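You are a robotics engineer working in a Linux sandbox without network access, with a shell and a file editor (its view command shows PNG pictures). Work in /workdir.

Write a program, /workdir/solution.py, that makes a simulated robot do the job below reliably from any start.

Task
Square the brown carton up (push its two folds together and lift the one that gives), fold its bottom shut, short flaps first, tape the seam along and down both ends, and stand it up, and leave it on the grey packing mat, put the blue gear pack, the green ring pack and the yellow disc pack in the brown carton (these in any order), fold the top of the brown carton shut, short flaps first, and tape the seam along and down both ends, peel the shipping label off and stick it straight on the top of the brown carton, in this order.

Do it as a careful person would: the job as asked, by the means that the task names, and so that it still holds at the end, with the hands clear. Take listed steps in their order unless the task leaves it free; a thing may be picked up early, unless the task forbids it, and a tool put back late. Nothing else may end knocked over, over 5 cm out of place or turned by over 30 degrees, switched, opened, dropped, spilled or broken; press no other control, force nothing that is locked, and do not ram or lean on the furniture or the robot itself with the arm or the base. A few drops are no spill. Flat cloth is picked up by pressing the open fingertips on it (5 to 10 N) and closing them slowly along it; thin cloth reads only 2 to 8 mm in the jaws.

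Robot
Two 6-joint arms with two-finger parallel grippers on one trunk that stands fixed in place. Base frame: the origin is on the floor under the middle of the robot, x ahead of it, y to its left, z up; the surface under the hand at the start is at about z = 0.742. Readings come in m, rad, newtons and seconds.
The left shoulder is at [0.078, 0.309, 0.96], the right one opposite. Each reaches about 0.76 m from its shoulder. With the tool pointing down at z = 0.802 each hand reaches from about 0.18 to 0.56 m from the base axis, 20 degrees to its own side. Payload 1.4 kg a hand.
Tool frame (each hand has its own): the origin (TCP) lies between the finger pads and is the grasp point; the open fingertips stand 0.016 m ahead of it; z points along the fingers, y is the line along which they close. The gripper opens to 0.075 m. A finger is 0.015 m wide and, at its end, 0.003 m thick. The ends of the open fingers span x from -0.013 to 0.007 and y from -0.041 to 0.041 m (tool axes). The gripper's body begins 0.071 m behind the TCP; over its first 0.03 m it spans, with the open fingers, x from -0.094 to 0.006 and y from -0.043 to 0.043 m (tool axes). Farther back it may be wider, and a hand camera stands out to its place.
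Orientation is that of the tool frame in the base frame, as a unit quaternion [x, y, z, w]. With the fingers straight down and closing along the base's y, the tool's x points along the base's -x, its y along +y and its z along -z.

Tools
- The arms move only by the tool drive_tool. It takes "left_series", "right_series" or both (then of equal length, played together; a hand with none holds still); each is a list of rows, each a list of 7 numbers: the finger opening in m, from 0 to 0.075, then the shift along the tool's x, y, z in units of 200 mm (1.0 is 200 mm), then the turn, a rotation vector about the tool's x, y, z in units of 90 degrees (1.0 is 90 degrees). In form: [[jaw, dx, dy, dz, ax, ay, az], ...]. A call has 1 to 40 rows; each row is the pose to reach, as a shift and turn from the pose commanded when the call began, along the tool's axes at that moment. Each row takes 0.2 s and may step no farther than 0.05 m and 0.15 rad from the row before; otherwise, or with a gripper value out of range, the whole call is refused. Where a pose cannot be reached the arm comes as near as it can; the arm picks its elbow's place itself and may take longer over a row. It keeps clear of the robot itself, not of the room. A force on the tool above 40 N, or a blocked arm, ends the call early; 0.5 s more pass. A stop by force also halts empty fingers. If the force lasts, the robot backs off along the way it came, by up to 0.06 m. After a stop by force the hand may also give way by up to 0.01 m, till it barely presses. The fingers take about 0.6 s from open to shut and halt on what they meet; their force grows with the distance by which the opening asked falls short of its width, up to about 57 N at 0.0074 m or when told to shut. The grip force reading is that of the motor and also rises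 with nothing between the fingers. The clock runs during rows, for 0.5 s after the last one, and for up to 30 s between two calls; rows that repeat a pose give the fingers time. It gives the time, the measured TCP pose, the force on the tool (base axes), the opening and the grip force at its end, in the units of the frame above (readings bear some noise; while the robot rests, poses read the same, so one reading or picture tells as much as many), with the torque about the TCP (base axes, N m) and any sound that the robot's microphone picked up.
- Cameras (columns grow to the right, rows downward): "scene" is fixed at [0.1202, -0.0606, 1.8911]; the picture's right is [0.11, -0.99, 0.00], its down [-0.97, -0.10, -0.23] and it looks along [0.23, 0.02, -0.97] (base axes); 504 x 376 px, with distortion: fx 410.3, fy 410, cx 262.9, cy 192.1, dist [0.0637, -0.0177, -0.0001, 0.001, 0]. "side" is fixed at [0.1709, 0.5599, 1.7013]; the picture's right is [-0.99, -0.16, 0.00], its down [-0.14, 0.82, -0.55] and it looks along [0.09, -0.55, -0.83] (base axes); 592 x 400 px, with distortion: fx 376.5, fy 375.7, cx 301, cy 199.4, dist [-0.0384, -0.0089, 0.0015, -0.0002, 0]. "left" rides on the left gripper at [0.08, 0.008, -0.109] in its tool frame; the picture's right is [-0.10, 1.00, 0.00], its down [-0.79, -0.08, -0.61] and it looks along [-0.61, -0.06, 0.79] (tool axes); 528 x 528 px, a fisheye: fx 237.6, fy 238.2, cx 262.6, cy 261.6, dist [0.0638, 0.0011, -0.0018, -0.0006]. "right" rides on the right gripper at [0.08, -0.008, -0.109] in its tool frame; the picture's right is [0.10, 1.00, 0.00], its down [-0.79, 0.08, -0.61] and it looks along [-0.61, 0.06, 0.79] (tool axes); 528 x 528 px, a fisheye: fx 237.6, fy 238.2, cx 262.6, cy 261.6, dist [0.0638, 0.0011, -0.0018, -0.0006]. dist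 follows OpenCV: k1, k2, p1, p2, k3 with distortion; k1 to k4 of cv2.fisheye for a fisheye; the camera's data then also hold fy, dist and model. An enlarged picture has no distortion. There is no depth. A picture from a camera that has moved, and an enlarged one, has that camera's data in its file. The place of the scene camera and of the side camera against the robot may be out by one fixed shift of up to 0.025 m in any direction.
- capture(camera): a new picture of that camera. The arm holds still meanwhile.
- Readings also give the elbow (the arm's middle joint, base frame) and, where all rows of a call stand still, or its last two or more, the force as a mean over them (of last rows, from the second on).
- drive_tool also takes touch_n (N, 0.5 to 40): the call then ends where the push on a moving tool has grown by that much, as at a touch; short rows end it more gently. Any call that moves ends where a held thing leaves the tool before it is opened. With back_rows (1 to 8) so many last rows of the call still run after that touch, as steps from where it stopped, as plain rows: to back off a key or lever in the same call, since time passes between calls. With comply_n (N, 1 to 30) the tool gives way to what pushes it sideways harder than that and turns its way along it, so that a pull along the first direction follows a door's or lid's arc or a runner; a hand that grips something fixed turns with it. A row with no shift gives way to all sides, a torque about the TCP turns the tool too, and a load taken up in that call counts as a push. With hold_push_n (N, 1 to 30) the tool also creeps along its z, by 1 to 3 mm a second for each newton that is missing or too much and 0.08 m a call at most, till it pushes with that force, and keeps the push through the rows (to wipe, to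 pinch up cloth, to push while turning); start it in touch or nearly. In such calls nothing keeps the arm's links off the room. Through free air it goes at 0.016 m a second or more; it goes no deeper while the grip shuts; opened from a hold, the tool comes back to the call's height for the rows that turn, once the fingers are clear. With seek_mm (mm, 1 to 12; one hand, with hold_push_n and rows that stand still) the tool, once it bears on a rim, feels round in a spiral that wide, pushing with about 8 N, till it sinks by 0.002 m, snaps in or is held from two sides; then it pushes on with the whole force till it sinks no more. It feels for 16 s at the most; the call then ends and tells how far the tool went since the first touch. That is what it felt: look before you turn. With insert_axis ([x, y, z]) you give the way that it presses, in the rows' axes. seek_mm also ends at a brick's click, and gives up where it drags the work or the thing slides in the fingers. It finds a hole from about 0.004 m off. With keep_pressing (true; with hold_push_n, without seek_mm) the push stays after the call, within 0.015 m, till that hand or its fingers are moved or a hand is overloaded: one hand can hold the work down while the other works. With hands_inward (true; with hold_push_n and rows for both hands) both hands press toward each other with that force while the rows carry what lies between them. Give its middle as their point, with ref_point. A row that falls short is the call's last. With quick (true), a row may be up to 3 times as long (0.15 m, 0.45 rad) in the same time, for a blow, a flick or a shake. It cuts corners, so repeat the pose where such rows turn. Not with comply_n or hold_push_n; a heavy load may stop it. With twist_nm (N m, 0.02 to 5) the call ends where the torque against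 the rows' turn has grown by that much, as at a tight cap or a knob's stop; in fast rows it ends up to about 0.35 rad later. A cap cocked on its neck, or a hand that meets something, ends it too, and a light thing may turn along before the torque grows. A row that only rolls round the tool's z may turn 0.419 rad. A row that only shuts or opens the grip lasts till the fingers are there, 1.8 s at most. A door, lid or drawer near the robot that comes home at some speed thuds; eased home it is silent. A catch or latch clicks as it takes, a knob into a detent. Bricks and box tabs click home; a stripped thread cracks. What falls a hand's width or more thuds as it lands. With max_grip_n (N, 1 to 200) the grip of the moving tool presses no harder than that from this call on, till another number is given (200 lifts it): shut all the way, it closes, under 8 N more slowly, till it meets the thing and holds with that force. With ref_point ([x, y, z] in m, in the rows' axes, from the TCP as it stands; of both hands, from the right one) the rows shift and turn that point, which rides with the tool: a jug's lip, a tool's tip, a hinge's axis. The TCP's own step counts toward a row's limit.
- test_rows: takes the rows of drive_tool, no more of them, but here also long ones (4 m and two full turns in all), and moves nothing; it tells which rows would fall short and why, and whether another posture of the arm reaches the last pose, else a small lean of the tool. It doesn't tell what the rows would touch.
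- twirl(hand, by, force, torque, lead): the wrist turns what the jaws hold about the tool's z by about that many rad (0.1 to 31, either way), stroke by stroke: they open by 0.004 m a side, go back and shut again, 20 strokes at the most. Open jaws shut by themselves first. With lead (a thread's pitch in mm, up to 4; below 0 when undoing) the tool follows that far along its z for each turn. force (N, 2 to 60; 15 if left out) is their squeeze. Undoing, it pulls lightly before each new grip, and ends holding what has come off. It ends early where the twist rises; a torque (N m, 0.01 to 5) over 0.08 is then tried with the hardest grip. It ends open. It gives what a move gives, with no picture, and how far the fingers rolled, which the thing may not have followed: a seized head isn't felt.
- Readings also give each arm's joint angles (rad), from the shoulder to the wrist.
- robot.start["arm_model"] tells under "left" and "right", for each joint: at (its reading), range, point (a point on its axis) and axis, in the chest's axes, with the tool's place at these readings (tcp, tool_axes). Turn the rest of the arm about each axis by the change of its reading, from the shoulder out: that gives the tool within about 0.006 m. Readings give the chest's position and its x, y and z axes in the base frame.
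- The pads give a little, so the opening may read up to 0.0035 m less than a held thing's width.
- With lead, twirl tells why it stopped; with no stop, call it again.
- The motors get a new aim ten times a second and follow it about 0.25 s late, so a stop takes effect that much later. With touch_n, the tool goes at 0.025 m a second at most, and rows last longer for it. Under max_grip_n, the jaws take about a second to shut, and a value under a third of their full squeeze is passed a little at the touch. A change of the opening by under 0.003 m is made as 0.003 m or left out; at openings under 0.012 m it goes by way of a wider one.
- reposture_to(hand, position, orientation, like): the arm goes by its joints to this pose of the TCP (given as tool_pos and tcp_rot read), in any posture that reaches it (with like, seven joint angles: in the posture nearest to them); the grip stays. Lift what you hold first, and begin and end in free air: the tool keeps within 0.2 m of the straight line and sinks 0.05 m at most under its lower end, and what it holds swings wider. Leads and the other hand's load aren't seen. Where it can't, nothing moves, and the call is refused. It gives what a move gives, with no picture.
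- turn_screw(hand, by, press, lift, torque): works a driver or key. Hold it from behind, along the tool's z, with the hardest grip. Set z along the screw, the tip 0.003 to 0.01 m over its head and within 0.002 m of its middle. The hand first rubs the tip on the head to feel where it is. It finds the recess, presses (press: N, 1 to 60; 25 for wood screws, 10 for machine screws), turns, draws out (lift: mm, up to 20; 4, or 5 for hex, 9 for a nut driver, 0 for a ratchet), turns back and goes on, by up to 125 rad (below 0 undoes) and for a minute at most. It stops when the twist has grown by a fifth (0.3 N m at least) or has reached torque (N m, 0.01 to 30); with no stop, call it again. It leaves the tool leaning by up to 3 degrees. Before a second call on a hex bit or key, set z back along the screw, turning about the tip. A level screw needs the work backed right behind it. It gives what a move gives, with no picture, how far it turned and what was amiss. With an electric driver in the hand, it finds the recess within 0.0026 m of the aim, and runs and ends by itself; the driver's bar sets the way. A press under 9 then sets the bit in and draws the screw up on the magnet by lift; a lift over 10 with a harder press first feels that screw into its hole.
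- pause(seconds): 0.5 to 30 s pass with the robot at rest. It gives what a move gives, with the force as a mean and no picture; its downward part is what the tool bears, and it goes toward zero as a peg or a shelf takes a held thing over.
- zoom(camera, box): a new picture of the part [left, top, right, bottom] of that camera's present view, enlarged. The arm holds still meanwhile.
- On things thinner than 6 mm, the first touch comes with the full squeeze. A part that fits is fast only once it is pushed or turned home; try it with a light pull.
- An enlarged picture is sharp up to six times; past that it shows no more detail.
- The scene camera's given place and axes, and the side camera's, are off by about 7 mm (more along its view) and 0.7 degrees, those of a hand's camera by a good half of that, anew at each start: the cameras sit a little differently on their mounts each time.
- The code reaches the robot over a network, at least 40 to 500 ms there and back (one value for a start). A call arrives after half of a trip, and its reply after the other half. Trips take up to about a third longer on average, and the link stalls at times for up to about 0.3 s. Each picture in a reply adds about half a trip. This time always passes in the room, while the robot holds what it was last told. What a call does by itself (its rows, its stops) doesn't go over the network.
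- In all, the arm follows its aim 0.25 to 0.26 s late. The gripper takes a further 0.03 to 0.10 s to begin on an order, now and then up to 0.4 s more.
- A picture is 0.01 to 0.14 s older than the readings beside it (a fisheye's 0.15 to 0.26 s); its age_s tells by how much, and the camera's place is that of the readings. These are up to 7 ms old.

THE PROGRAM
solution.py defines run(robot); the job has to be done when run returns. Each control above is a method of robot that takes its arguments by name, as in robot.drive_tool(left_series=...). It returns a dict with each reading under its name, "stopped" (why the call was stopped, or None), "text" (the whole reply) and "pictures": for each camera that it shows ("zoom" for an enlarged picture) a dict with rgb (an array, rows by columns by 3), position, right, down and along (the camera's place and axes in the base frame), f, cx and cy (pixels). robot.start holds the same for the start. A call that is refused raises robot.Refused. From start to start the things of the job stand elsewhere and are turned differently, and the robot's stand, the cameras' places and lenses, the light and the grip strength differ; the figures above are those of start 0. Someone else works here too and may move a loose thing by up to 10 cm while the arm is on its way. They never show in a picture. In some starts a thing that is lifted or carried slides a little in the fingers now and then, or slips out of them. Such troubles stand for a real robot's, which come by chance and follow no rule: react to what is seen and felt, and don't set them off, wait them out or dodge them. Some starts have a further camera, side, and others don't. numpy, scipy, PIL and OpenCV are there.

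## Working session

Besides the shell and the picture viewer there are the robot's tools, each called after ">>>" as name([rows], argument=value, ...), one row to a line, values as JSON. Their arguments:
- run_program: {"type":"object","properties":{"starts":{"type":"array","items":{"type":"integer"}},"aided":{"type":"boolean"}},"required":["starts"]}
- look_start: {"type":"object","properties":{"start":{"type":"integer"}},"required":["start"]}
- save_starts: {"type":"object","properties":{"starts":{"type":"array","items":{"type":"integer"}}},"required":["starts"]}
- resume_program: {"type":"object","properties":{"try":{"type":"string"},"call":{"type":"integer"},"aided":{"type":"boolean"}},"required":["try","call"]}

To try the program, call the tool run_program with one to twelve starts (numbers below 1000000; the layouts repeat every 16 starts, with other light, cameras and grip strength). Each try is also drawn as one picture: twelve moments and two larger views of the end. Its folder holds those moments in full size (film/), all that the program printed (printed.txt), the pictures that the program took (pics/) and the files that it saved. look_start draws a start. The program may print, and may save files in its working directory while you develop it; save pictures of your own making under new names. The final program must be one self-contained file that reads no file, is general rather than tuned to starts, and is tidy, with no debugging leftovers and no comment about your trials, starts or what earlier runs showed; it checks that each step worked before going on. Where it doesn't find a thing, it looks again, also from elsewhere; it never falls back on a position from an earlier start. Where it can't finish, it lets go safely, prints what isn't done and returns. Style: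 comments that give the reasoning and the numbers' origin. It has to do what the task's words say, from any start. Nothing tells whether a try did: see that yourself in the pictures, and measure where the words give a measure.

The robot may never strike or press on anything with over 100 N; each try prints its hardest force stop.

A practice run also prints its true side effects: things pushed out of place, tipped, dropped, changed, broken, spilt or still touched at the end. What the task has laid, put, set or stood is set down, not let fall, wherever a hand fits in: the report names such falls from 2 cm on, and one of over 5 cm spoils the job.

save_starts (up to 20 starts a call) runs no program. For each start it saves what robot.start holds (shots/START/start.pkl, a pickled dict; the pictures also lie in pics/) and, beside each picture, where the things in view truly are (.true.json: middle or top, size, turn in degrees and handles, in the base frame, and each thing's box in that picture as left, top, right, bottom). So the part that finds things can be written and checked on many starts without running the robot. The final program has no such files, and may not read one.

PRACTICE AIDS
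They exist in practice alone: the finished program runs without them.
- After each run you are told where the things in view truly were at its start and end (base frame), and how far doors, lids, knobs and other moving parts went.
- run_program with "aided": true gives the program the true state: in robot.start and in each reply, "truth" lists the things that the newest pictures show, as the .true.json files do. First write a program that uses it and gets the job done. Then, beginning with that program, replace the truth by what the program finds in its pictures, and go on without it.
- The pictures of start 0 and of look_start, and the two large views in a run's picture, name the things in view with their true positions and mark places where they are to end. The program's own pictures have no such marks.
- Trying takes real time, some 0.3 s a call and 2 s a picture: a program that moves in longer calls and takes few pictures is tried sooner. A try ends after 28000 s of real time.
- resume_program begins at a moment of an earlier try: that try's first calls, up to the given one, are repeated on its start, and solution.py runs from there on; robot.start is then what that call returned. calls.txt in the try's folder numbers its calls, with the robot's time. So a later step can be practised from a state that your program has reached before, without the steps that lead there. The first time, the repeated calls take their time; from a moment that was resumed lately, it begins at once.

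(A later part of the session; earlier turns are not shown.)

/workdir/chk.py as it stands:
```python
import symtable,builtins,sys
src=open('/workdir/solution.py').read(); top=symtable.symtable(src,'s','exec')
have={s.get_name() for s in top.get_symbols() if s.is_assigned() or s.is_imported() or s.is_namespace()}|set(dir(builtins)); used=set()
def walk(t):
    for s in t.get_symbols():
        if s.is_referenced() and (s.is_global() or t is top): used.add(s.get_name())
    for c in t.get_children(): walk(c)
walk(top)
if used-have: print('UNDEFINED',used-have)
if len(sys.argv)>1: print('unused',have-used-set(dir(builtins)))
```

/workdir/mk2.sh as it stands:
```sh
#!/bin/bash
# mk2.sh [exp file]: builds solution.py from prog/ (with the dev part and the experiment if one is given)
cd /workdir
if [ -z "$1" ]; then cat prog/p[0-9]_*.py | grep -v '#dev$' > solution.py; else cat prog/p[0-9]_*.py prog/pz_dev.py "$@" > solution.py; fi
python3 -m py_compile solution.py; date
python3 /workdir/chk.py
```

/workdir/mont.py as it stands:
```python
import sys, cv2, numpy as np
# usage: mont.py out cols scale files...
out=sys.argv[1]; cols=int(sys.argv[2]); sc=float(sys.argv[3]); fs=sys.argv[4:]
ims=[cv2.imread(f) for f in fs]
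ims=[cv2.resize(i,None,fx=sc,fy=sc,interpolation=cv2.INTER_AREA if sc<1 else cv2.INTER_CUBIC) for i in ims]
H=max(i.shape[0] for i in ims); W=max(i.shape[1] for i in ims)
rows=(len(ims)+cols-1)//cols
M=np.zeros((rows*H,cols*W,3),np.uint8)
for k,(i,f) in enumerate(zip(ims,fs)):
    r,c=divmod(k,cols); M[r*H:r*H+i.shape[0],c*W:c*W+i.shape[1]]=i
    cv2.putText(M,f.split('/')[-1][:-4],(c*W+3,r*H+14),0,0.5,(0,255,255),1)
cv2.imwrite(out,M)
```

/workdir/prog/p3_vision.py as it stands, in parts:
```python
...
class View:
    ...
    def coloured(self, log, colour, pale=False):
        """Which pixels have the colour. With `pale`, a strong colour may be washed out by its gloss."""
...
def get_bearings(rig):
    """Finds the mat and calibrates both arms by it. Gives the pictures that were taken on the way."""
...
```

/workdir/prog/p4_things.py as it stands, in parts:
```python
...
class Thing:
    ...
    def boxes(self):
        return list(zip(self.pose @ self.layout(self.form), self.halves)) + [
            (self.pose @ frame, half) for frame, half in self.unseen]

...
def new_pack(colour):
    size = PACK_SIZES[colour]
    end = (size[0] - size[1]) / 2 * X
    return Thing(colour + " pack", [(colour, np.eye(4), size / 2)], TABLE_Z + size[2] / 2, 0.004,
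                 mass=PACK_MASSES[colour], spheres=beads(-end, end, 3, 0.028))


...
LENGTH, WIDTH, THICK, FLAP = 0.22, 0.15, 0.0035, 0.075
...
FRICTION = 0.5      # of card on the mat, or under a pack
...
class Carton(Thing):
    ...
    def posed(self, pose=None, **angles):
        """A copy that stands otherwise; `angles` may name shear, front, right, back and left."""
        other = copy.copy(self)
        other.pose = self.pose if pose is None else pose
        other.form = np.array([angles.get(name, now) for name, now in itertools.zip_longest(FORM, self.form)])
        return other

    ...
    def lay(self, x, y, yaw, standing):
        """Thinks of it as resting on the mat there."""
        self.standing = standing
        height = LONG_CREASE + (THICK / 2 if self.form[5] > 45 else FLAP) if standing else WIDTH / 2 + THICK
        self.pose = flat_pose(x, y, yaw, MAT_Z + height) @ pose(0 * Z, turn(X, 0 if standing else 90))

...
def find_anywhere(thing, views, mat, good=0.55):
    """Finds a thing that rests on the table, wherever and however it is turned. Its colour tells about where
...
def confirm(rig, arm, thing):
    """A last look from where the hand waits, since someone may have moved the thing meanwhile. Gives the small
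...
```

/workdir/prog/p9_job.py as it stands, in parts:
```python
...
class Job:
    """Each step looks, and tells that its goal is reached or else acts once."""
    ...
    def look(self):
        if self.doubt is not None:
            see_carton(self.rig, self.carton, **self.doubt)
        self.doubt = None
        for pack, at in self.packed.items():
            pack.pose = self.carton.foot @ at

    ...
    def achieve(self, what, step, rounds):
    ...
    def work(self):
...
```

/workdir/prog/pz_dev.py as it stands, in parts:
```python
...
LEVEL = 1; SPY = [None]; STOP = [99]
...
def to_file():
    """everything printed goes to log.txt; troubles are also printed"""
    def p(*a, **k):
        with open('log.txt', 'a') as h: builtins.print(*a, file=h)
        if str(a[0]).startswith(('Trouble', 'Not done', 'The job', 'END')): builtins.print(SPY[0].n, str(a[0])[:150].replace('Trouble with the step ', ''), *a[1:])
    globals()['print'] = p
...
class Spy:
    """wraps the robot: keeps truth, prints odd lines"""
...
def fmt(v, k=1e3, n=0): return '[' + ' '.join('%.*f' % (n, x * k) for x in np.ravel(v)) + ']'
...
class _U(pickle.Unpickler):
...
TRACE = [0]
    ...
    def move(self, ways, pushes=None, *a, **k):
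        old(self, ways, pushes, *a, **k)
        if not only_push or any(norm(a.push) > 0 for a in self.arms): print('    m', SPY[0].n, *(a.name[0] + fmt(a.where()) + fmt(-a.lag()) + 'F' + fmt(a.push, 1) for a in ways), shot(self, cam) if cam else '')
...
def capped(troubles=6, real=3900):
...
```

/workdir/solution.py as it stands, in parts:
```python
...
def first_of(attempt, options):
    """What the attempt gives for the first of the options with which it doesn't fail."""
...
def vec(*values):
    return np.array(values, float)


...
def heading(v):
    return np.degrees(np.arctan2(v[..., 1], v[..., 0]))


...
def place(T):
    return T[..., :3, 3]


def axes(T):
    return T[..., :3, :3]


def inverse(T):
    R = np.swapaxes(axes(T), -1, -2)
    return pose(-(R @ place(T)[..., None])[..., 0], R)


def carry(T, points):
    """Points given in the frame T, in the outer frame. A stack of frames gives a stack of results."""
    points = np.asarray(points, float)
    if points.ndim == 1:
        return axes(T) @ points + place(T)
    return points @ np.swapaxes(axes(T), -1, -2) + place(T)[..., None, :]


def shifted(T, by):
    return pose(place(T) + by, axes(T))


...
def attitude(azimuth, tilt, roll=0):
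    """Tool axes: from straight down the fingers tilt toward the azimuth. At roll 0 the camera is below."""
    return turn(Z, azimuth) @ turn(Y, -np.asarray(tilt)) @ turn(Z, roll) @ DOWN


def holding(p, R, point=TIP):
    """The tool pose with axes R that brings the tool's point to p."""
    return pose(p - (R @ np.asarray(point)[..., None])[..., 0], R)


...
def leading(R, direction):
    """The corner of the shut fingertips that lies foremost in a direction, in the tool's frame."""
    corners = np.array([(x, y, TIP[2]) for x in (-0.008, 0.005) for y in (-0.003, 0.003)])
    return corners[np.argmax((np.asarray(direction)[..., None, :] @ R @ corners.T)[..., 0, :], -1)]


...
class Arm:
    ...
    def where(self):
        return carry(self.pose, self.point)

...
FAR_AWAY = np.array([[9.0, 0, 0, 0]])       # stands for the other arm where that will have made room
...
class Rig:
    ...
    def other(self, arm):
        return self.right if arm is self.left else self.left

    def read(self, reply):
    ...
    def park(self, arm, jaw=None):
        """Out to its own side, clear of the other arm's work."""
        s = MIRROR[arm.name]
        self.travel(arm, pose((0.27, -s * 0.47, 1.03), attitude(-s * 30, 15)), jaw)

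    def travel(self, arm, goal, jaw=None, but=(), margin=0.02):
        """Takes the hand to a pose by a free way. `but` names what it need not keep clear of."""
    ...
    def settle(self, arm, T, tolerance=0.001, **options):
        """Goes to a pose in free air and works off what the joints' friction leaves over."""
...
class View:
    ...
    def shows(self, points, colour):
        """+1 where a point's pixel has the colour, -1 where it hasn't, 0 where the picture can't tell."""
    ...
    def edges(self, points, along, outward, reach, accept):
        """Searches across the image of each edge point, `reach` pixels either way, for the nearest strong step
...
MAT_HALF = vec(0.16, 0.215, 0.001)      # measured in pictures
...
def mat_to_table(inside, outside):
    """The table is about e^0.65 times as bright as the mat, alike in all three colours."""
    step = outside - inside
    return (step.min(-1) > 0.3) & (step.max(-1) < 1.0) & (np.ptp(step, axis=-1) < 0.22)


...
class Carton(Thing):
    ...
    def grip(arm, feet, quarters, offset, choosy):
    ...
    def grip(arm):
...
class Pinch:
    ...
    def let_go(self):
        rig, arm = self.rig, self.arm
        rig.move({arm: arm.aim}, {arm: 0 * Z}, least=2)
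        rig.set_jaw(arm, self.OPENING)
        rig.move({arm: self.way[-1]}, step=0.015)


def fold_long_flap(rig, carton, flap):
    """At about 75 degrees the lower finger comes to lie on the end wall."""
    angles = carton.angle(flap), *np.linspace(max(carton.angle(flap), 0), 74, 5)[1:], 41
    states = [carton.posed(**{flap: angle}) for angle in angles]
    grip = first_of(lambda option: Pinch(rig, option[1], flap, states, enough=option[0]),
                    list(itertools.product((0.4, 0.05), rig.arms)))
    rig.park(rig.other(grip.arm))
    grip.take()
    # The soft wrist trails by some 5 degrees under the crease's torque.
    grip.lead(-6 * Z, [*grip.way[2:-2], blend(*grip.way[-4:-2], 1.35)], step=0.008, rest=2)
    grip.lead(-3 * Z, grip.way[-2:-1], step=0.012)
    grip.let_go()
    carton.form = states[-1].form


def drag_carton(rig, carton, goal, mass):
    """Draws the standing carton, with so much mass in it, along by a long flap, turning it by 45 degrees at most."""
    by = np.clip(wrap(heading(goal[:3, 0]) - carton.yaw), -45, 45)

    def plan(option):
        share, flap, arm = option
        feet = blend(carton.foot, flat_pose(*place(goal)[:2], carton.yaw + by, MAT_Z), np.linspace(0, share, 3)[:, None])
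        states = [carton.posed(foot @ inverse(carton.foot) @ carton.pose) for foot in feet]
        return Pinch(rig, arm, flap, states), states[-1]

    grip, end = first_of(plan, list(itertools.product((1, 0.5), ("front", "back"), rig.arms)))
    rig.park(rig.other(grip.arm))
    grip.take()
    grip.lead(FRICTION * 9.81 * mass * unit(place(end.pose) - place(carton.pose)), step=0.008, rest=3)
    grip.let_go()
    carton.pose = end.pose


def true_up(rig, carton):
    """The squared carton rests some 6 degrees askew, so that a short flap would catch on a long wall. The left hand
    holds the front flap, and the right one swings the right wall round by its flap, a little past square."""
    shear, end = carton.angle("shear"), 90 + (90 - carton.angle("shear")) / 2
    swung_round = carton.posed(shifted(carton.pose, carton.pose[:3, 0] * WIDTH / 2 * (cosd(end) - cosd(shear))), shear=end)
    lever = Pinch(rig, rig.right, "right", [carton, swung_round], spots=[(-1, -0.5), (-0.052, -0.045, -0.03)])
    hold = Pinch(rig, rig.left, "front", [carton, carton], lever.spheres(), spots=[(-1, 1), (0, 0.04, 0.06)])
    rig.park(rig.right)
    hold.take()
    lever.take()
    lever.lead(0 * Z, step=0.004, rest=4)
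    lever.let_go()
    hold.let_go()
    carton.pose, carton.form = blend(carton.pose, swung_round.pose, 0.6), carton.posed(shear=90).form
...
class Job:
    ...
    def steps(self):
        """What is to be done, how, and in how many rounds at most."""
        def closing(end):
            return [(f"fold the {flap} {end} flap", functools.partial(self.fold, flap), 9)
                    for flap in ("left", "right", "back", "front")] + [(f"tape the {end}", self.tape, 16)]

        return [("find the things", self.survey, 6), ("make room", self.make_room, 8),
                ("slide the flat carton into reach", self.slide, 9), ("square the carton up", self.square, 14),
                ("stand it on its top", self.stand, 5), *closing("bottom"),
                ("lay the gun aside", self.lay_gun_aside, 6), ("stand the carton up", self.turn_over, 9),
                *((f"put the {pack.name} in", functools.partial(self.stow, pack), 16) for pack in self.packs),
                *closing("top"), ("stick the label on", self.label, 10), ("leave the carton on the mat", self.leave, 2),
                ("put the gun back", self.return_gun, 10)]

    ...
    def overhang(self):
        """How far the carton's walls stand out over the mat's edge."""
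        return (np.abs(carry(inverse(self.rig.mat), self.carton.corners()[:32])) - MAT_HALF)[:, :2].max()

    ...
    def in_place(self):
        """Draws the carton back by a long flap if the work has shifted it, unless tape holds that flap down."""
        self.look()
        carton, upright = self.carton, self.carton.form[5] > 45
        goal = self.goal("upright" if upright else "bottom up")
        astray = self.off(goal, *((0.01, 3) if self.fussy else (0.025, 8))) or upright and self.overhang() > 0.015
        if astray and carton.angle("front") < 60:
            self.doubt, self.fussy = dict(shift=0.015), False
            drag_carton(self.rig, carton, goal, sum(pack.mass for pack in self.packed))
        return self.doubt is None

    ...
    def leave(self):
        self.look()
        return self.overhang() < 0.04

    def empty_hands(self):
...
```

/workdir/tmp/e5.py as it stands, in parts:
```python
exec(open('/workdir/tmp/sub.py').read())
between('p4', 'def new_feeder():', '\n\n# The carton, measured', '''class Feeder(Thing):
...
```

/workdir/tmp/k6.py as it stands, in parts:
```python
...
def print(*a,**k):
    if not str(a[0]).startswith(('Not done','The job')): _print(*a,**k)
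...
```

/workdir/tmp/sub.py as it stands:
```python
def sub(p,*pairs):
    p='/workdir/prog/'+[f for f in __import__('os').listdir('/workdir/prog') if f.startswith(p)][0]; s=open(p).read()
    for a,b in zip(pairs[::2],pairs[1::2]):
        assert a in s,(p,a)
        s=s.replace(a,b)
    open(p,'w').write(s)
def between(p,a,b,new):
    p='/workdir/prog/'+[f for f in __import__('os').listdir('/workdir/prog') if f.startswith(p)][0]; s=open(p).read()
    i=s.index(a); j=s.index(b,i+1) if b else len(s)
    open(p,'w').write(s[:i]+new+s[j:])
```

```bash
cd /workdir; grep -n "overhang\|^MAT_HALF\|^FRICTION" prog/p*.py | cut -c1-170; python3 - <<'E'
exec(open('/workdir/tmp/sub.py').read())
sub('p3','''    """The table is about e^0.65 times as bright as the mat, alike in all three colours."""
    step = outside - inside
    return (step.min(-1) > 0.3) & (step.max(-1) < 1.0) & (np.ptp(step, axis=-1) < 0.22)''',
'''    """The table is about e^0.65 times as bright as the mat, alike in all three colours. Where it is overexposed,
    less of that step shows."""
    step, least = outside - inside, np.where(outside > math.log(245), 0.1, 0.3)
    return (step > least).all(-1) & (step.max(-1) < 1.0) & (np.ptp(step, axis=-1) < 0.22)''')
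import glob
f=[f for f in glob.glob('prog/p[0-9]*.py') if 'def drag_carton' in open(f).read()][0]
sub(f[5:7],'''    grip.let_go()
    carton.pose = end.pose
''','''    grip.let_go()
    carton.pose = end.pose


def push_carton(rig, carton, shift, mass):
    """The taped carton has no flap to hold it by, so a fingertip pushes the middle of a wall, by as much of the shift as
    lies that way. At 0.045 m over the table the push is too low to tip it."""
    def plan(option):
        inward, arm = option
        normal, half = axes(carton.foot) @ inward, np.abs(inward) @ (LENGTH / 2, WIDTH / 2, 0) + THICK
        far = np.clip(shift @ normal, 0.02, 0.08)
        track = place(carton.foot) + 0.045 * Z + np.outer(vec(-0.03, 0, far, far - 0.03) - half, normal)
        end = carton.posed(shifted(carton.pose, far * normal))

        def make(azimuth, tilt, roll):
            R = attitude(heading(normal) + azimuth, tilt, roll)
            return holding(track, R[:, None], leading(R, normal)[:, None]), leading(R, normal)

        return arm, normal, end, *rig.plan(arm, "push the carton", make, [(-90, 0, 90), (0, 40, 75), (-180, 180)],
                                           {0: {}, 1: {}, 2: {"touched": end.boxes()}}, gap=0, but=["carton"],
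                                           touched=carton.boxes(), beside=FAR_AWAY)

    ways = sorted((X, Y, -X, -Y), key=lambda inward: -shift @ axes(carton.foot) @ inward)[:2]
    arm, normal, end, way, point = first_of(plan, list(itertools.product(ways, rig.arms[::-1])))
    rig.park(rig.other(arm))
    arm.point = point
    rig.travel(arm, way[0], 0)
    confirm(rig, arm, carton)
    rig.settle(arm, way[0])
    rig.move({arm: way[1]}, step=0.005)
    rig.move({arm: way[2]}, {arm: FRICTION * 9.81 * mass * normal}, step=0.005, rest=3)
    carton.pose = end.pose
    rig.move({arm: way[3]}, {arm: 0 * Z}, step=0.01)
    rig.park(arm)
''')
sub('p9','''        """How far the carton's walls stand out over the mat's edge."""
        return (np.abs(carry(inverse(self.rig.mat), self.carton.corners()[:32])) - MAT_HALF)[:, :2].max()''',
'''        """How far, and which way, the carton's walls stand out over the mat's edges."""
        corners = carry(inverse(self.rig.mat), self.carton.corners()[:32])
        beyond = (corners - np.clip(corners, -MAT_HALF, MAT_HALF)) * (1, 1, 0)
        return axes(self.rig.mat) @ (beyond.max(0) + beyond.min(0))''',
'upright and self.overhang() > 0.015','upright and np.abs(self.overhang()).max() > 0.015',
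'''        return self.overhang() < 0.04
''','''        overhang = self.overhang()
        if np.abs(overhang).max() < 0.03:
            return True
        self.doubt = dict(shift=0.02, yaw=8)
        push_carton(self.rig, self.carton, -overhang, sum(pack.mass for pack in self.packed))
''','self.leave, 2)','self.leave, 8)')
E
./mk2.sh; python3 - <<'E'
exec(open('/workdir/solution.py').read())
from PIL import Image
for f in ('runs/117_start180/pics/006_right.png',):
    a=np.array(Image.open(f)); print(a[210,345],a[175,355],a[160,380],a[230,160],a[225,135],a[150,230])
print(MAT_HALF, FRICTION, [new_pack(c).mass for c in ('green','blue','yellow')])
E
cat exp/g3.py | head -30; sed -n 1,200p prog/pz_dev.py | grep -n "def \|class " ; tail -32 runs/117_start181/calls.txt | cut -c1-110; sed -n '/^def confirm/,/^$/p' prog/p4_things.py
```

```text
prog/p3_vision.py:178:MAT_HALF = vec(0.16, 0.215, 0.001)      # measured in pictures
prog/p4_things.py:185:FRICTION = 0.5      # of card on the mat, or under a pack
prog/p6_flaps.py:20:        crease, overhang = carton.crease(flap), 0.018
prog/p6_flaps.py:29:            tips = rims + along[:, None, None] * X - overhang * turn(X, leads)[..., 1]
prog/p6_flaps.py:33:            levers = (FLAP - overhang * (leads < slant[:, None])) * sind(np.maximum(angles + leans, 22))
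prog/p6_flaps.py:37:                    FINGER_CORNERS[lowest] + FINGER_EDGES[lowest] * (0.6 * overhang / extent)[:, None])
prog/p9_job.py:120:    def overhang(self):
prog/p9_job.py:196:        astray = self.off(goal, *((0.01, 3) if self.fussy else (0.025, 8))) or upright and self.overhang() > 0.015
prog/p9_job.py:326:        return self.overhang() < 0.04
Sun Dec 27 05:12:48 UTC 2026
[193 199 198] [185 190 193] [251 251 250] [255 252 255] [255 254 241] [255 240 167]
[0.16  0.215 0.001] 0.5 [0.3, 0.35, 0.2]
def ends(rig):
    shot(rig); T = SPY[0].truth
    return 'L%.0f R%.0f' % tuple(T['brown carton %s wall' % s]['centre'][2] * 1e3 for s in ('left', 'right'))
def squeeze_test(job, rig, rolls, s=6, up=0.012, height=-0.03, gap=0):
    carton = job.carton; axle = carton.pose @ pose(Z * height); G = {}
    for arm, (az, tilt, roll) in zip(rig.arms, rolls):
        inward = -MIRROR[arm.name] * axle[:3, 0]
        R = attitude(heading(inward) + az, tilt, roll); p = leading(R, inward)
        T = holding(place(axle) - inward * (LENGTH / 2 + THICK), R, p); G[arm] = T, inward
        arm.point = p
        if SPY[0].fake: print(arm.name, (az, tilt, roll), 'room %.2f free %.2f' % (arm.joints(T)[1], rig.freedom(arm, T[None], 0, touched=carton.boxes(), but=['carton'], beside=FAR_AWAY)[0]), fmt(p))
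        rig.travel(arm, shifted(T, 0.02 * Z - 0.03 * inward), 0)
        rig.settle(arm, shifted(T, -0.008 * inward), 0.002, step=0.012)
    def lead(dz, s, **o):
        rig.move({a: hovering(T, dz) for a, (T, i) in G.items()}, {a: s * (i + 0.1 * Z) for a, (T, i) in G.items()}, **o)
    lead(0, 1, step=0.004); lead(0, s, least=3, rest=1); e0 = ends(rig)
    lead(up, s, least=3); e1 = ends(rig); l1 = lags(rig); lead(up, s, least=8); e2 = ends(rig); lead(0, s, least=3)
    if not SPY[0].fake: print(rolls, e0, '|', e1, '|', e2, l1, brief(rig))
    lead(0, 0, least=3)
    rig.move({a: shifted(T, 0.02 * Z - 0.03 * i) for a, (T, i) in G.items()}, step=0.01)
    t = true_pose(rig, 'brown carton'); carton.lay(*carry(t, Y * (WIDTH / 2 + THICK / 2))[:2], heading(t[:3, 0]), True)
def a(job, rig):
    global LEVEL; LEVEL = 0; TRACE[:] = [1]
    job.look()
    for rolls in ([(0, 54, 90), (-25, 55, -90)], [(15, 50, 90), (-30, 50, -135)], [(10, 68, 90), (-35, 68, -100)], [(0, 40, 90), (-10, 40, -90)], [(0, 54, 45), (-30, 60, 170)], [(20, 60, 130), (-40, 55, -60)]):
        try: squeeze_test(job, rig, rolls)
        except Mishap as m: print(rolls, m)
def run(robot): pick(robot, {576: ('099_start20/state_296.pkl', a)})
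8:def to_file():
10:    def p(*a, **k):
14:def note(*a, level=1):
16:class Spy:
18:    def __init__(s, robot, n=0):
20:    def note(s, r):
23:    def __getattr__(s, k):
25:        def g(**kw):
31:def pack_view(v): return dict(lens=v.lens, frame=v.frame, white=v.white, shown=np.packbits(v.shown), fit=v.fit)
32:def unpack_view(d):
34:def fmt(v, k=1e3, n=0): return '[' + ' '.join('%.*f' % (n, x * k) for x in np.ravel(v)) + ']'
35:class _P(pickle.Pickler):
36:    def persistent_id(s, o):
39:class _U(pickle.Unpickler):
40:    def persistent_load(s, p): return SPY[0] if p[0] == 'spy' else globals()[p[1]]
41:def dump(o, f):
43:def undump(f):
45:def mark(job, name):
48:def resume(robot, f):
50:def to_model(rig): return rig.mat @ pose(-vec(*SPY[0].truth['grey packing mat']['top']))
51:def angles():
53:def peek(rig, what, cam='scene'):
57:def report(rig, thing, views, before):
66:def true_pose(rig, name, k='centre'):
68:def watch(rig, *arms, level=2):
74:def explain(rig, arm, what, way, free, values, checks, scene):
90:def zoom(rig, arm, p, size):
95:def brief(rig):
97:def traced(rig, arms, k):
102:def upgrade(rig):
116:def taped(rig, t, name, T):
121:def held(rig, t, angle, miss, lead):
124:def swung(rig, n=1):
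128:def pick(robot, table):
131:def shot(rig, cam='scene'):
134:def lags(rig): return ' '.join(a.name[0] + fmt(-a.lag()) + 'F' + fmt(a.force, 1) for a in rig.arms)
135:def spy_moves(rig, cam='scene', only_push=False):
138:    def move(self, ways, pushes=None, *a, **k):
142:def checked(rig, carton, here, views, merit):
147:def pinned(rig, carton, wall, angle):
154:def strip_seen(rig, carton, view, contrast, way):
160:def spied(name, cam='scene'):
164:    def g(*a, **k):
171:class Enough(Exception): pass
172:def capped(troubles=6, real=3900):
175:    def g(rig):
181:    def e(s):
187:def pin_at(rig, T, wall):
189:def pin_seen(rig, pin, wall, higher):
196:def peeled(L, what): pass
946 1990.4 s capture
947 1992.2 s drive_tool
948 1993.7 s drive_tool
949 1994.7 s drive_tool
950 1995.7 s drive_tool
951 1997.2 s drive_tool
952 1998.6 s drive_tool
953 2001.0 s drive_tool
954 2002.5 s drive_tool
955 2004.0 s drive_tool
956 2005.2 s drive_tool
957 2006.8 s drive_tool
958 2010.3 s drive_tool
959 2012.0 s drive_tool
960 2013.0 s drive_tool
961 2021.5 s drive_tool
962 2025.6 s drive_tool
963 2028.2 s drive_tool
964 2031.3 s drive_tool
965 2034.6 s drive_tool
966 2037.7 s drive_tool
967 2041.5 s drive_tool
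968 2044.6 s drive_tool
969 2051.5 s drive_tool
970 2051.6 s capture
971 2056.4 s drive_tool
972 2056.5 s capture
973 2064.1 s drive_tool
974 2065.6 s drive_tool
975 2065.8 s capture
976 2066.9 s drive_tool
977 2073.6 s drive_tool
def confirm(rig, arm, thing):
    """A last look from where the hand waits, since someone may have moved the thing meanwhile. Gives the small
    correction by which the hand's way has to be moved."""
    view, before = take_view(rig, arm), (thing.pose, thing.form)
    thing.fit([view], np.r_[on_table(0.004, 2), np.full(len(thing.form), 1)], reaches=(12, 8, 5, 3))
    report(rig, thing, [view], before)  #dev
    if thing.share < 0.25 or norm(place(thing.pose) - place(before[0])) > 0.012:
        thing.pose, thing.form = before
        raise Mishap(f"the {thing.name} is no longer where it was")
    return thing.pose @ inverse(before[0])
```

```bash
cd /workdir; cat > exp/j1.py <<'E'
def run(robot):
    global LEVEL; LEVEL=1; TRACE[:]=[0]; to_file(); capped(4,240)
    spy = Spy(robot); job=Job(spy); rig=job.rig
    try:
        if robot.start['time'] < 100:
            STOP[0]=2; job.work(); print('END', fmt(place(rig.mat)), [(t.name, round(t.share,2)) for t in rig.things]); return
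        views=get_bearings(rig); c=job.carton; c.form=np.r_[90.,np.full(8,90)]; c.lay(.4,-.36,-68,True)
        find_anywhere(job.gun, views, rig.mat); rig.things=[c,job.gun]; rig.boxes.pop('unseen',None)
        job.doubt=dict(shift=.02,yaw=8); job.packed={p: np.eye(4) for p in job.packs}
        def leave():
            job.look(); print('END carton', fmt(place(c.foot)), c.yaw, 'overhang', fmt(job.overhang())); return job.leave()
        print('END', job.achieve('leave', leave, 8))
    except Exception:
        import traceback; print('END', traceback.format_exc()[-600:])
E
./mk2.sh exp/j1.py
```

```text
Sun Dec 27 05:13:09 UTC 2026
```

>>> resume_program(try="117_start181", call=977, aided=true)

```text
start 181: the program ran to its end; ended at 2179 s after 45 calls; force stops 1, the hardest at 40 N; side effects: none; picture: runs/118_start181/film.png
truly, at the start (base frame, m): brown carton middle [0.535, -0.275, 0.744], turned -90.0 degrees; grey packing mat top [0.535, -0.35, 0.742], turned -90.0 degrees; blue gear pack middle [0.576, -0.059, 0.754], turned 70.0 degrees; brown carton inside top [0.49, -0.275, 0.82], turned -90.0 degrees; green ring pack middle [0.374, -0.03, 0.755], turned 34.0 degrees; yellow disc pack middle [0.514, 0.106, 0.754], turned 22.0 degrees; shipping label middle [0.631, -0.04, 0.815], turned -90.0 degrees; brown carton left bottom flap middle [0.45, -0.24, 0.75], turned to 0.0 degrees (shut 90.0, open 0.0); brown carton front bottom flap middle [0.446, -0.275, 0.744], turned to 0.0 degrees (shut 90.0, open 0.0); brown carton back bottom flap middle [0.446, -0.425, 0.753], turned to 0.0 degrees (shut 90.0, open 0.0); brown carton left wall middle [0.535, -0.24, 0.75], turned to 2.0 degrees (shut 90.0, open 0.0);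 brown carton right bottom flap middle [0.45, -0.46, 0.746], turned to -0.0 degrees (shut 90.0, open 0.0); brown carton back wall middle [0.535, -0.425, 0.753], turned to 178.0 degrees (shut 90.0, open 0.0); brown carton right wall middle [0.535, -0.46, 0.746], turned to 2.0 degrees (shut 90.0, open 0.0); brown carton left top flap middle [0.62, -0.24, 0.75], turned to 0.0 degrees (shut 90.0, open 0.0); brown carton front top flap middle [0.624, -0.275, 0.744], turned to 0.0 degrees (shut 90.0, open 0.0)
truly, at the end (base frame, m): brown carton middle [0.541, -0.304, 0.794], turned -67.0 degrees; grey packing mat top [0.535, -0.35, 0.742], turned -90.0 degrees; blue gear pack middle [0.467, -0.332, 0.763], turned 112.0 degrees; brown carton inside top [0.47, -0.334, 0.75], turned -67.0 degrees; green ring pack middle [0.517, -0.316, 0.764], turned 113.0 degrees; shipping label middle [0.452, -0.351, 0.847], turned -151.0 degrees; brown carton left top flap middle [0.444, -0.269, 0.84], turned to 92.0 degrees (shut 90.0, open 0.0); brown carton back top flap middle [0.437, -0.355, 0.845], turned to 90.3 degrees (shut 90.0, open 0.0); brown carton left wall middle [0.427, -0.234, 0.794], turned to 87.4 degrees (shut 90.0, open 0.0); brown carton front top flap middle [0.505, -0.319, 0.845], turned to 90.1 degrees (shut 90.0, open 0.0); brown carton right top flap middle [0.499, -0.406, 0.84], turned to 92.2 degrees (shut 90.0, open 0.0); brown carton back wall middle [0.402, -0.37, 0.794], turned to 92.6 degrees (shut 90.0, open 0.0); brown carton left bottom flap middle [0.444, -0.269, 0.747], turned to 89.7 degrees (shut 90.0, open 0.0); brown carton right wall middle [0.515, -0.44, 0.794], turned to 87.4 degrees (shut 90.0, open 0.0); brown carton back bottom flap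 middle [0.437, -0.355, 0.744], turned to 90.0 degrees (shut 90.0, open 0.0); brown carton front bottom flap middle [0.505, -0.319, 0.744], turned to 90.0 degrees (shut 90.0, open 0.0)
truly, parts that move: brown carton left bottom flap turns from 90 (shut) to 0 (open) degrees: 0 at the start, 0 to 172 on the way, 89.7 at the end; brown carton front bottom flap turns from 90 (shut) to 0 (open) degrees: 0 at the start, -4.9 to 90.4 on the way, 90 at the end; brown carton back bottom flap turns from 90 (shut) to 0 (open) degrees: 0 at the start, -18 to 90.4 on the way, 90 at the end; brown carton left wall turns from 90 (shut) to 0 (open) degrees: 2 at the start, 2 to 135 on the way, 87.4 at the end; brown carton right bottom flap turns from 90 (shut) to 0 (open) degrees: -0 at the start, -1.5 to 172 on the way, 89.7 at the end; brown carton back wall turns from 90 (shut) to 0 (open) degrees: 178 at the start, 45 to 178 on the way, 92.6 at the end; brown carton right wall turns from 90 (shut) to 0 (open) degrees: 2 at the start, 2 to 135 on the way, 87.4 at the end; brown carton left top flap turns from 90 (shut) to 0 (open) degrees: 0 at the start, -0.1 to 172 on the way, 92 at the end
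31 END carton [402 -363 742] -68.32964718352503 overhang [-87 0 0]
45 END carton [473 -338 742] -67.11044169216521 overhang [-18 0 0]
45 END True
```

>>> run_program(starts=[180], aided=true)

```text
start 180: the program ran to its end; ended at 120 s after 53 calls; force stops 0; side effects: none; picture: runs/119_start180/film.png
truly, at the start (base frame, m): grey packing mat top [0.585, -0.25, 0.742], turned -90.0 degrees; blue gear pack middle [0.452, 0.23, 0.754], turned -51.0 degrees; brown carton inside top [0.528, -0.231, 0.82], turned -126.0 degrees; green ring pack middle [0.476, 0.001, 0.756], turned 156.0 degrees; yellow disc pack middle [0.484, 0.089, 0.754], turned 75.0 degrees; shipping label middle [0.686, 0.073, 0.815], turned -78.0 degrees; brown carton back bottom flap middle [0.405, -0.327, 0.753], turned to 0.0 degrees (shut 90.0, open 0.0); brown carton right bottom flap middle [0.387, -0.358, 0.746], turned to -0.0 degrees (shut 90.0, open 0.0); brown carton front bottom flap middle [0.492, -0.205, 0.744], turned to 0.0 degrees (shut 90.0, open 0.0); brown carton left bottom flap middle [0.516, -0.179, 0.75], turned to 0.0 degrees (shut 90.0, open 0.0); brown carton back wall middle [0.477, -0.379, 0.753], turned to 178.0 degrees (shut 90.0, open 0.0); brown carton right wall middle [0.456, -0.408, 0.746], turned to 2.0 degrees (shut 90.0, open 0.0); brown carton left wall middle [0.585, -0.229, 0.75], turned to 2.0 degrees (shut 90.0, open 0.0); brown carton back top flap middle [0.549, -0.431, 0.753], turned to 0.0 degrees (shut 90.0, open 0.0); brown carton right top flap middle [0.525, -0.457, 0.746], turned to -0.0 degrees (shut 90.0, open 0.0); brown carton front top flap middle [0.636, -0.309, 0.744], turned to 0.0 degrees (shut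 90.0, open 0.0)
truly, at the end (base frame, m): grey packing mat top [0.585, -0.25, 0.742], turned -90.0 degrees; blue gear pack middle [0.452, 0.23, 0.754], turned -51.0 degrees; brown carton inside top [0.528, -0.231, 0.82], turned -126.0 degrees; green ring pack middle [0.476, 0.001, 0.756], turned 156.0 degrees; yellow disc pack middle [0.484, 0.089, 0.754], turned 75.0 degrees; shipping label middle [0.686, 0.073, 0.815], turned -78.0 degrees; brown carton right bottom flap middle [0.387, -0.358, 0.746], turned to -0.0 degrees (shut 90.0, open 0.0); brown carton back bottom flap middle [0.405, -0.327, 0.753], turned to 0.0 degrees (shut 90.0, open 0.0); brown carton right wall middle [0.456, -0.408, 0.746], turned to 2.0 degrees (shut 90.0, open 0.0); brown carton back wall middle [0.477, -0.379, 0.753], turned to 178.0 degrees (shut 90.0, open 0.0); brown carton right top flap middle [0.525, -0.457, 0.746], turned to -0.0 degrees (shut 90.0, open 0.0); brown carton back top flap middle [0.549, -0.431, 0.753], turned to 0.0 degrees (shut 90.0, open 0.0); red tape gun middle [0.569, -0.591, 0.769], turned 10.0 degrees; brown carton front bottom flap middle [0.492, -0.205, 0.744], turned to 0.0 degrees (shut 90.0, open 0.0)
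truly, parts that move: brown carton back bottom flap turns from 90 (shut) to 0 (open) degrees: 0 at the start, 0 to 0 on the way, 0 at the end; brown carton right bottom flap turns from 90 (shut) to 0 (open) degrees: -0 at the start, -0 to -0 on the way, -0 at the end; brown carton front bottom flap turns from 90 (shut) to 0 (open) degrees: 0 at the start, 0 to 0 on the way, 0 at the end; brown carton left bottom flap turns from 90 (shut) to 0 (open) degrees: 0 at the start, 0 to 0 on the way, 0 at the end; brown carton back wall turns from 90 (shut) to 0 (open) degrees: 178 at the start, 178 to 178 on the way, 178 at the end; brown carton right wall turns from 90 (shut) to 0 (open) degrees: 2 at the start, 2 to 2 on the way, 2 at the end; brown carton left wall turns from 90 (shut) to 0 (open) degrees: 2 at the start, 2 to 2 on the way, 2 at the end; brown carton back top flap turns from 90 (shut) to 0 (open) degrees: 0 at the start, 0 to 0 on the way, 0 at the end
53 Not done: find the things; make room; slide the flat carton into reach; square the carton up; stand it on its top; fold the left bottom flap; fold the
53 END [584 -242 742] []
```

```bash
cd /workdir; python3 mont.py tmp/m.png 4 0.8 $(for s in 176 177 178 179 182 183 184 185 186 187; do ls runs/117_start$s/film/*.png | tail -1; done); ls runs/117_start187/film
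```

```text
00_0s.png
01_59s.png
02_105s.png
03_160s.png
04_263s.png
05_409s.png
06_646s.png
07_852s.png
08_1059s.png
09_1238s.png
10_1538s.png
11_1843s.png
```

View /workdir/tmp/m.png

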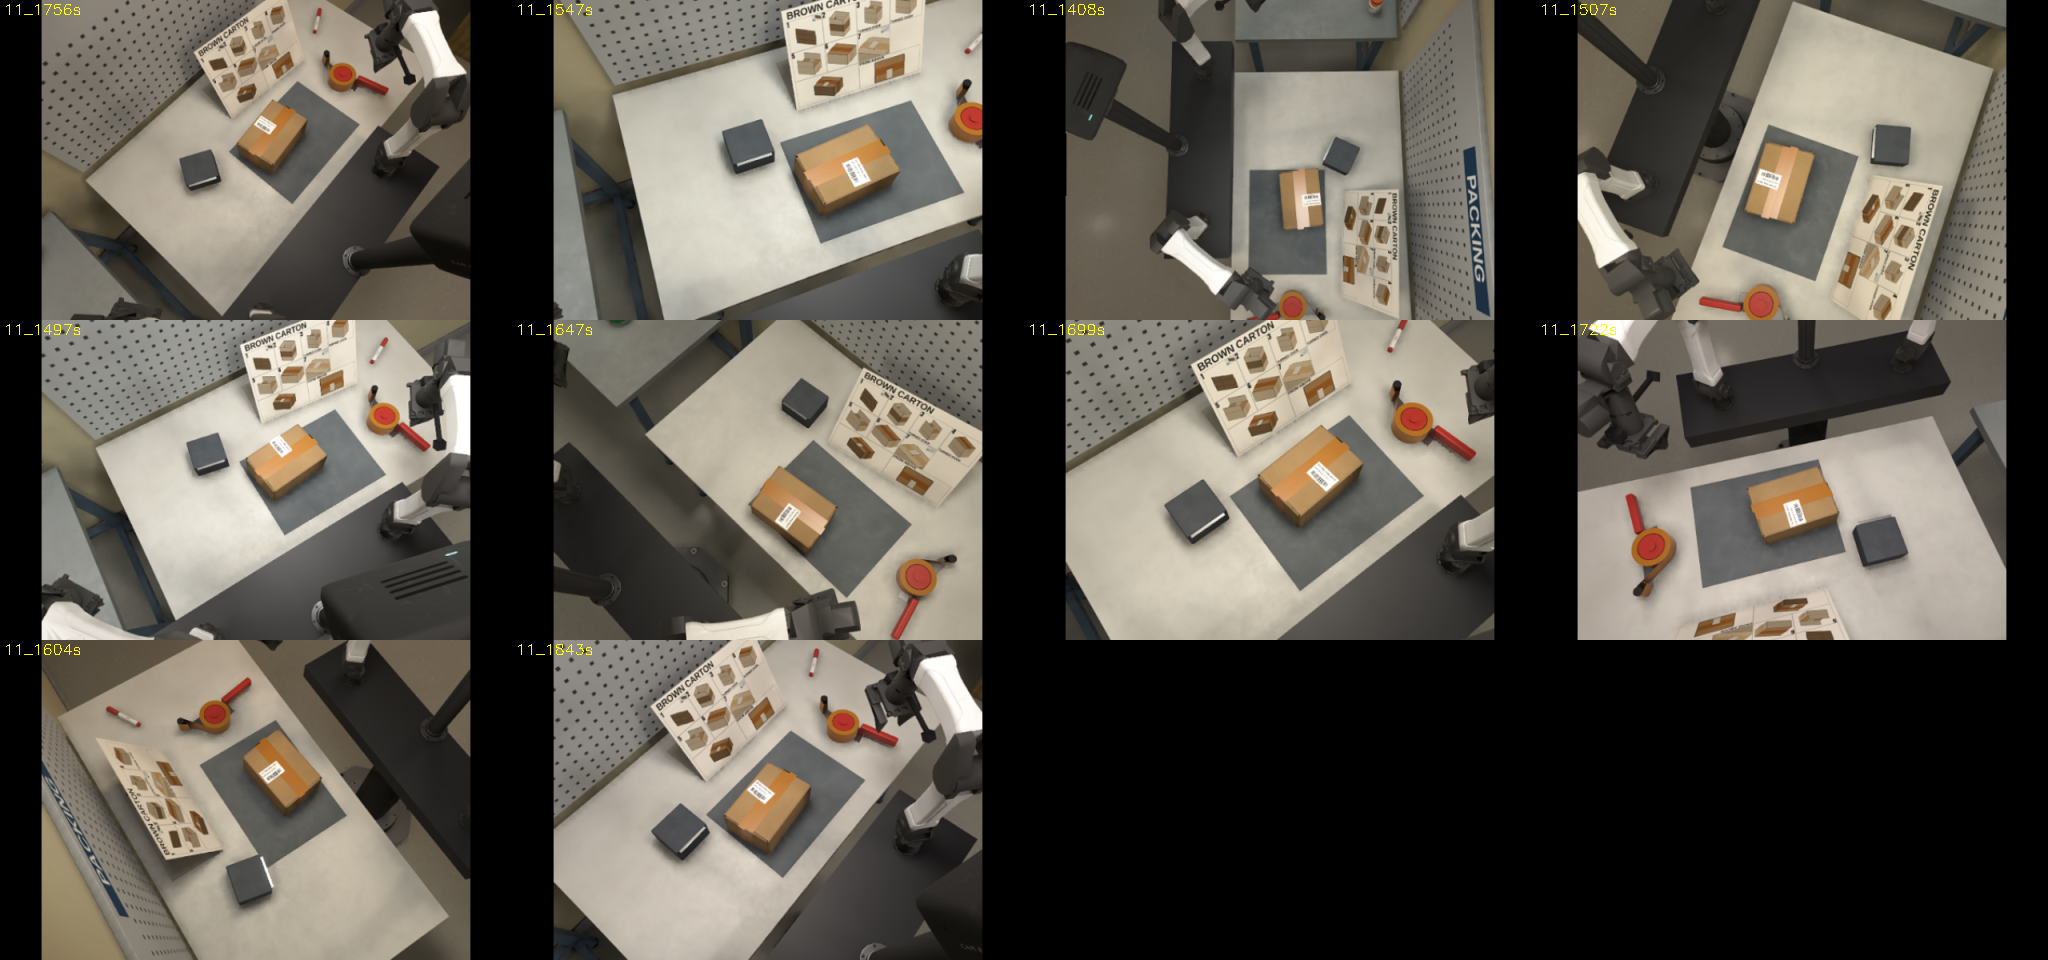

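```bash
cd /workdir; ./mk2.sh; python3 chk.py x; grep -nE "note\(|watch\(|report\(|mark\(|peeled\(|STOP|open\(|#dev" solution.py; cut -c1-160 runs/119_start180/log.txt | tail -12; sed -n '/    def tint/,/    def sample/p;/    def mask/,/^$/p;/    def shows/,/^$/p' prog/p3_vision.py | head -60; sed -n '1,40p' prog/p3_vision.py | grep -n -A12 "MAT_TINT"; ls runs/119_start180 | head -20
```

```text
unused {'run'}
   found carton 0.16 gun 0.87 feeder 0.61 green pack 0.90 blue pack 0.70 yellow pack 0.61
   found carton 0.09 gun 0.87 feeder 0.61 green pack 0.90 blue pack 0.70 yellow pack 0.61
   found carton 0.06 gun 0.87 feeder 0.61 green pack 0.90 blue pack 0.70 yellow pack 0.61
   found carton 0.09 gun 0.87 feeder 0.61 green pack 0.90 blue pack 0.70 yellow pack 0.61
   found carton 0.12 gun 0.87 feeder 0.61 green pack 0.90 blue pack 0.70 yellow pack 0.61
   found carton 0.10 gun 0.87 feeder 0.61 green pack 0.90 blue pack 0.70 yellow pack 0.61
Not done: find the things; make room; slide the flat carton into reach; square the carton up; stand it on its top; fold the left bottom flap; fold the right bot
END [584 -242 742] []
    def tint(self, log):
        return -np.diff(log, axis=-1) - self.white

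    def coloured(self, log, colour, pale=False):
        """Which pixels have the colour. With `pale`, a strong colour may be washed out by its gloss."""
        low, high = np.transpose(COLOURS[colour])
        if pale and colour not in ("card", "dark", "white"):
            low[:2], high[:2] = np.minimum(low, 0.4 * low)[:2], np.maximum(high, 0.4 * high)[:2]
        values = np.concatenate([self.tint(log), log.max(-1, keepdims=True) - self.light], -1)
        # An overexposed channel is in truth brighter than it reads, so a ratio may be larger, too.
        glare = np.concatenate([log[..., :2] > math.log(246), log[..., :1] > 9], -1) * np.maximum(low, 0) * 0.6
        return ((values > low - glare) & (values < high)).all(-1)

    def shows(self, points, colour):
    def shows(self, points, colour):
        """+1 where a point's pixel has the colour, -1 where it hasn't, 0 where the picture can't tell."""
        """+1 where a point's pixel has the colour, -1 where it hasn't, 0 where the picture can't tell."""
        if colour not in self.masks:
        if colour not in self.masks:
            mask = self.coloured(self.log, colour).astype(np.uint8) * self.shown
            mask = self.coloured(self.log, colour).astype(np.uint8) * self.shown
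            if colour in ("blue", "green", "yellow"):       # the packs' white labels count as part of them
            if colour in ("blue", "green", "yellow"):       # the packs' white labels count as part of them
                mask = cv2.morphologyEx(mask, cv2.MORPH_CLOSE, np.ones((3, 3)))
                mask = cv2.morphologyEx(mask, cv2.MORPH_CLOSE, np.ones((3, 3)))
                for contour in cv2.findContours(mask, cv2.RETR_EXTERNAL, cv2.CHAIN_APPROX_SIMPLE)[0]:
                for contour in cv2.findContours(mask, cv2.RETR_EXTERNAL, cv2.CHAIN_APPROX_SIMPLE)[0]:
                    cv2.fillConvexPoly(mask, cv2.convexHull(contour), 1)
                    cv2.fillConvexPoly(mask, cv2.convexHull(contour), 1)
            self.masks[colour] = (2 * mask.astype(np.float32) - 1) * self.shown
            self.masks[colour] = (2 * mask.astype(np.float32) - 1) * self.shown
        return self.sample(self.masks[colour], self.project(points))
        return self.sample(self.masks[colour], self.project(points))


    def edges(self, points, along, outward, reach, accept):
        """Searches across the image of each edge point, `reach` pixels either way, for the nearest strong step
        whose colours inside and outside pass `accept`. Gives pixels, normals, and which were found."""
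        pixels = self.project(points)
        tangent = unit(self.project(points + 0.001 * along) - pixels)
        normal = tangent[:, ::-1] * (-1, 1)
        normal *= np.sign(((self.project(points + 0.001 * outward) - pixels) * normal).sum(1))[:, None]
        offsets = np.arange(-reach - 3, reach + 3.1, 0.5)
        line = pixels[:, None] + offsets[:, None] * normal[:, None]
        rgb = sum(self.sample(self.rgb, line + k * tangent[:, None]) for k in (-1.5, 0, 1.5)) / 3
        log, shown = np.log(rgb + 2), self.sample(self.shown, line) > 0
        size = norm(rgb[:, 4:] - rgb[:, :-4])[:, 3:-3]
        before, here, after = size[:, :-2], size[:, 1:-1], size[:, 2:]
        contrast = here / (norm(rgb[:, 6:-6]) + 20)
        good = (here > before) & (here >= after) & (contrast > 0.04) & shown[:, :-12] & shown[:, 12:]
        good &= accept(log[:, 1:-11], log[:, 11:-1])
        score = good * np.minimum(contrast, 0.15) * np.exp(-(offsets[6:-6] / reach) ** 2)
        pick = np.arange(len(points)), score.argmax(1)
        peak = (before[pick] - after[pick]) / (before[pick] - 2 * here[pick] + after[pick] - 1e-6)
        found = offsets[6:-6][pick[1]] + 0.25 * np.clip(peak, -1, 1)
        return pixels + found[:, None] * normal, normal, good[pick]


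def search(score, mean, cov, counts, rng):
    """Cross-entropy search: draws guesses, keeps the best tenth and draws again round those."""
15:MAT_TINT = vec(-0.04, -0.05)
16-
17-
18-class View:
19-    """A picture of a hand's fisheye camera, and where that camera truly stood."""
20-
21-    def __init__(self, picture, frame):
22-        self.lens, self.frame = picture, frame
23-        self.rgb = cv2.GaussianBlur(picture["rgb"].astype(np.float32), (0, 0), 0.6)
24-        self.log = np.log(cv2.GaussianBlur(self.rgb, (0, 0), 0.7) + 2)
25-        self.white, self.masks = np.zeros(2), {}
26-        rows, columns = np.indices(self.rgb.shape[:2])
27-        self.shown = (np.hypot(columns - picture["cx"], rows - picture["cy"]) < 1.16 * picture["f"]).astype(np.uint8)
calls.txt
film
film.png
log.txt
pics
printed.txt
solution.py
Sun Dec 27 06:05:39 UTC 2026
```

```bash
cd /workdir; grep -n -A6 "^COLOURS" prog/p3_vision.py | cut -c1-170; python3 - <<'E'
exec(open('/workdir/tmp/sub.py').read())
sub('p3','''        # An overexposed channel is in truth brighter than it reads, so a ratio may be larger, too.
        glare = np.concatenate([log[..., :2] > math.log(246), log[..., :1] > 9], -1) * np.maximum(low, 0) * 0.6
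''','''        # An overexposed channel is brighter than it reads, so a ratio may be larger, too. With red overexposed, card
        # is told from the table by its other ratio alone.
        glare = np.concatenate([log[..., :2] > math.log(246), log[..., :1] > 9], -1) * np.maximum(low, 0)
        glare *= (1.2 if colour == "card" else 0.6, 0.6, 0)
''')
E
cp solution.py tmp/before.py; ./mk2.sh; python3 - <<'E'
import glob, json, numpy as np, cv2
from PIL import Image
A,B={}, {}
exec(open('/workdir/tmp/before.py').read(),A); exec(open('/workdir/solution.py').read(),B)
fs=sorted(glob.glob('runs/119_start180/pics/*_right.png'))[1:8:3]+sorted(glob.glob('runs/119_start180/pics/*_left.png'))[2:3]
rows=[]
for M in (A,B):
    r=[]
    for f in fs:
        rgb=np.array(Image.open(f))[...,:3]; v=M['View'](dict(rgb=rgb,cx=262.,cy=262.,f=238.),np.eye(4)); m=v.coloured(v.log,'card')&(v.shown>0)
        o=rgb[...,::-1].copy(); o[m]=(255,0,255); r.append(cv2.resize(o,None,fx=.6,fy=.6))
    rows.append(np.hstack(r))
cv2.imwrite('tmp/m.png',np.vstack(rows))
# how much the change alters the card mask in the pictures of the whole tries
for s in range(176,188):
    d=[]
    for f in sorted(glob.glob('runs/117_start%d/pics/*t.png'%s))[::12]:
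        rgb=np.array(Image.open(f))[...,:3]; p=dict(rgb=rgb,cx=262.,cy=262.,f=238.); v=A['View'](p,np.eye(4))
        a=v.coloured(v.log,'card'); b=B['View'].coloured(v,v.log,'card'); d.append((a!=b).sum())
    print(s,len(d),int(np.mean(d)),max(d),end=' | ')
E
```

```text
7:COLOURS = {"card": ((0.11, 0.34), (0.17, 0.56), (-2.4, 9)),
8-           "blue": ((-0.9, -0.17), (-0.9, -0.15), (-2.4, 9)),
9-           "green": ((-1.0, -0.2), (0.05, 0.7), (-2.4, 9)),
10-           "yellow": ((-0.12, 0.3), (0.62, 2.0), (-2.4, 9)),
11-           "orange": ((0.32, 0.75), (0.55, 1.4), (-2.4, 9)),
12-           "red": ((0.55, 1.8), (-0.15, 0.5), (-2.4, 9)),
13-           "dark": ((-0.2, 0.1), (-0.25, 0.15), (-9, -0.72)),
176 14 5 56 | 177 11 567 2696 | 178 11 270 2646 | 179 12 1027 3793 | 180 4 6064 10907 | 181 15 595 2517 | 182 12 37 232 | 183 12 18 120 | 184 15 3095 13784 | 185 13 10 83 | 186 13 1666 10905 | 187 13 1026 6069 | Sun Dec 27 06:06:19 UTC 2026
```

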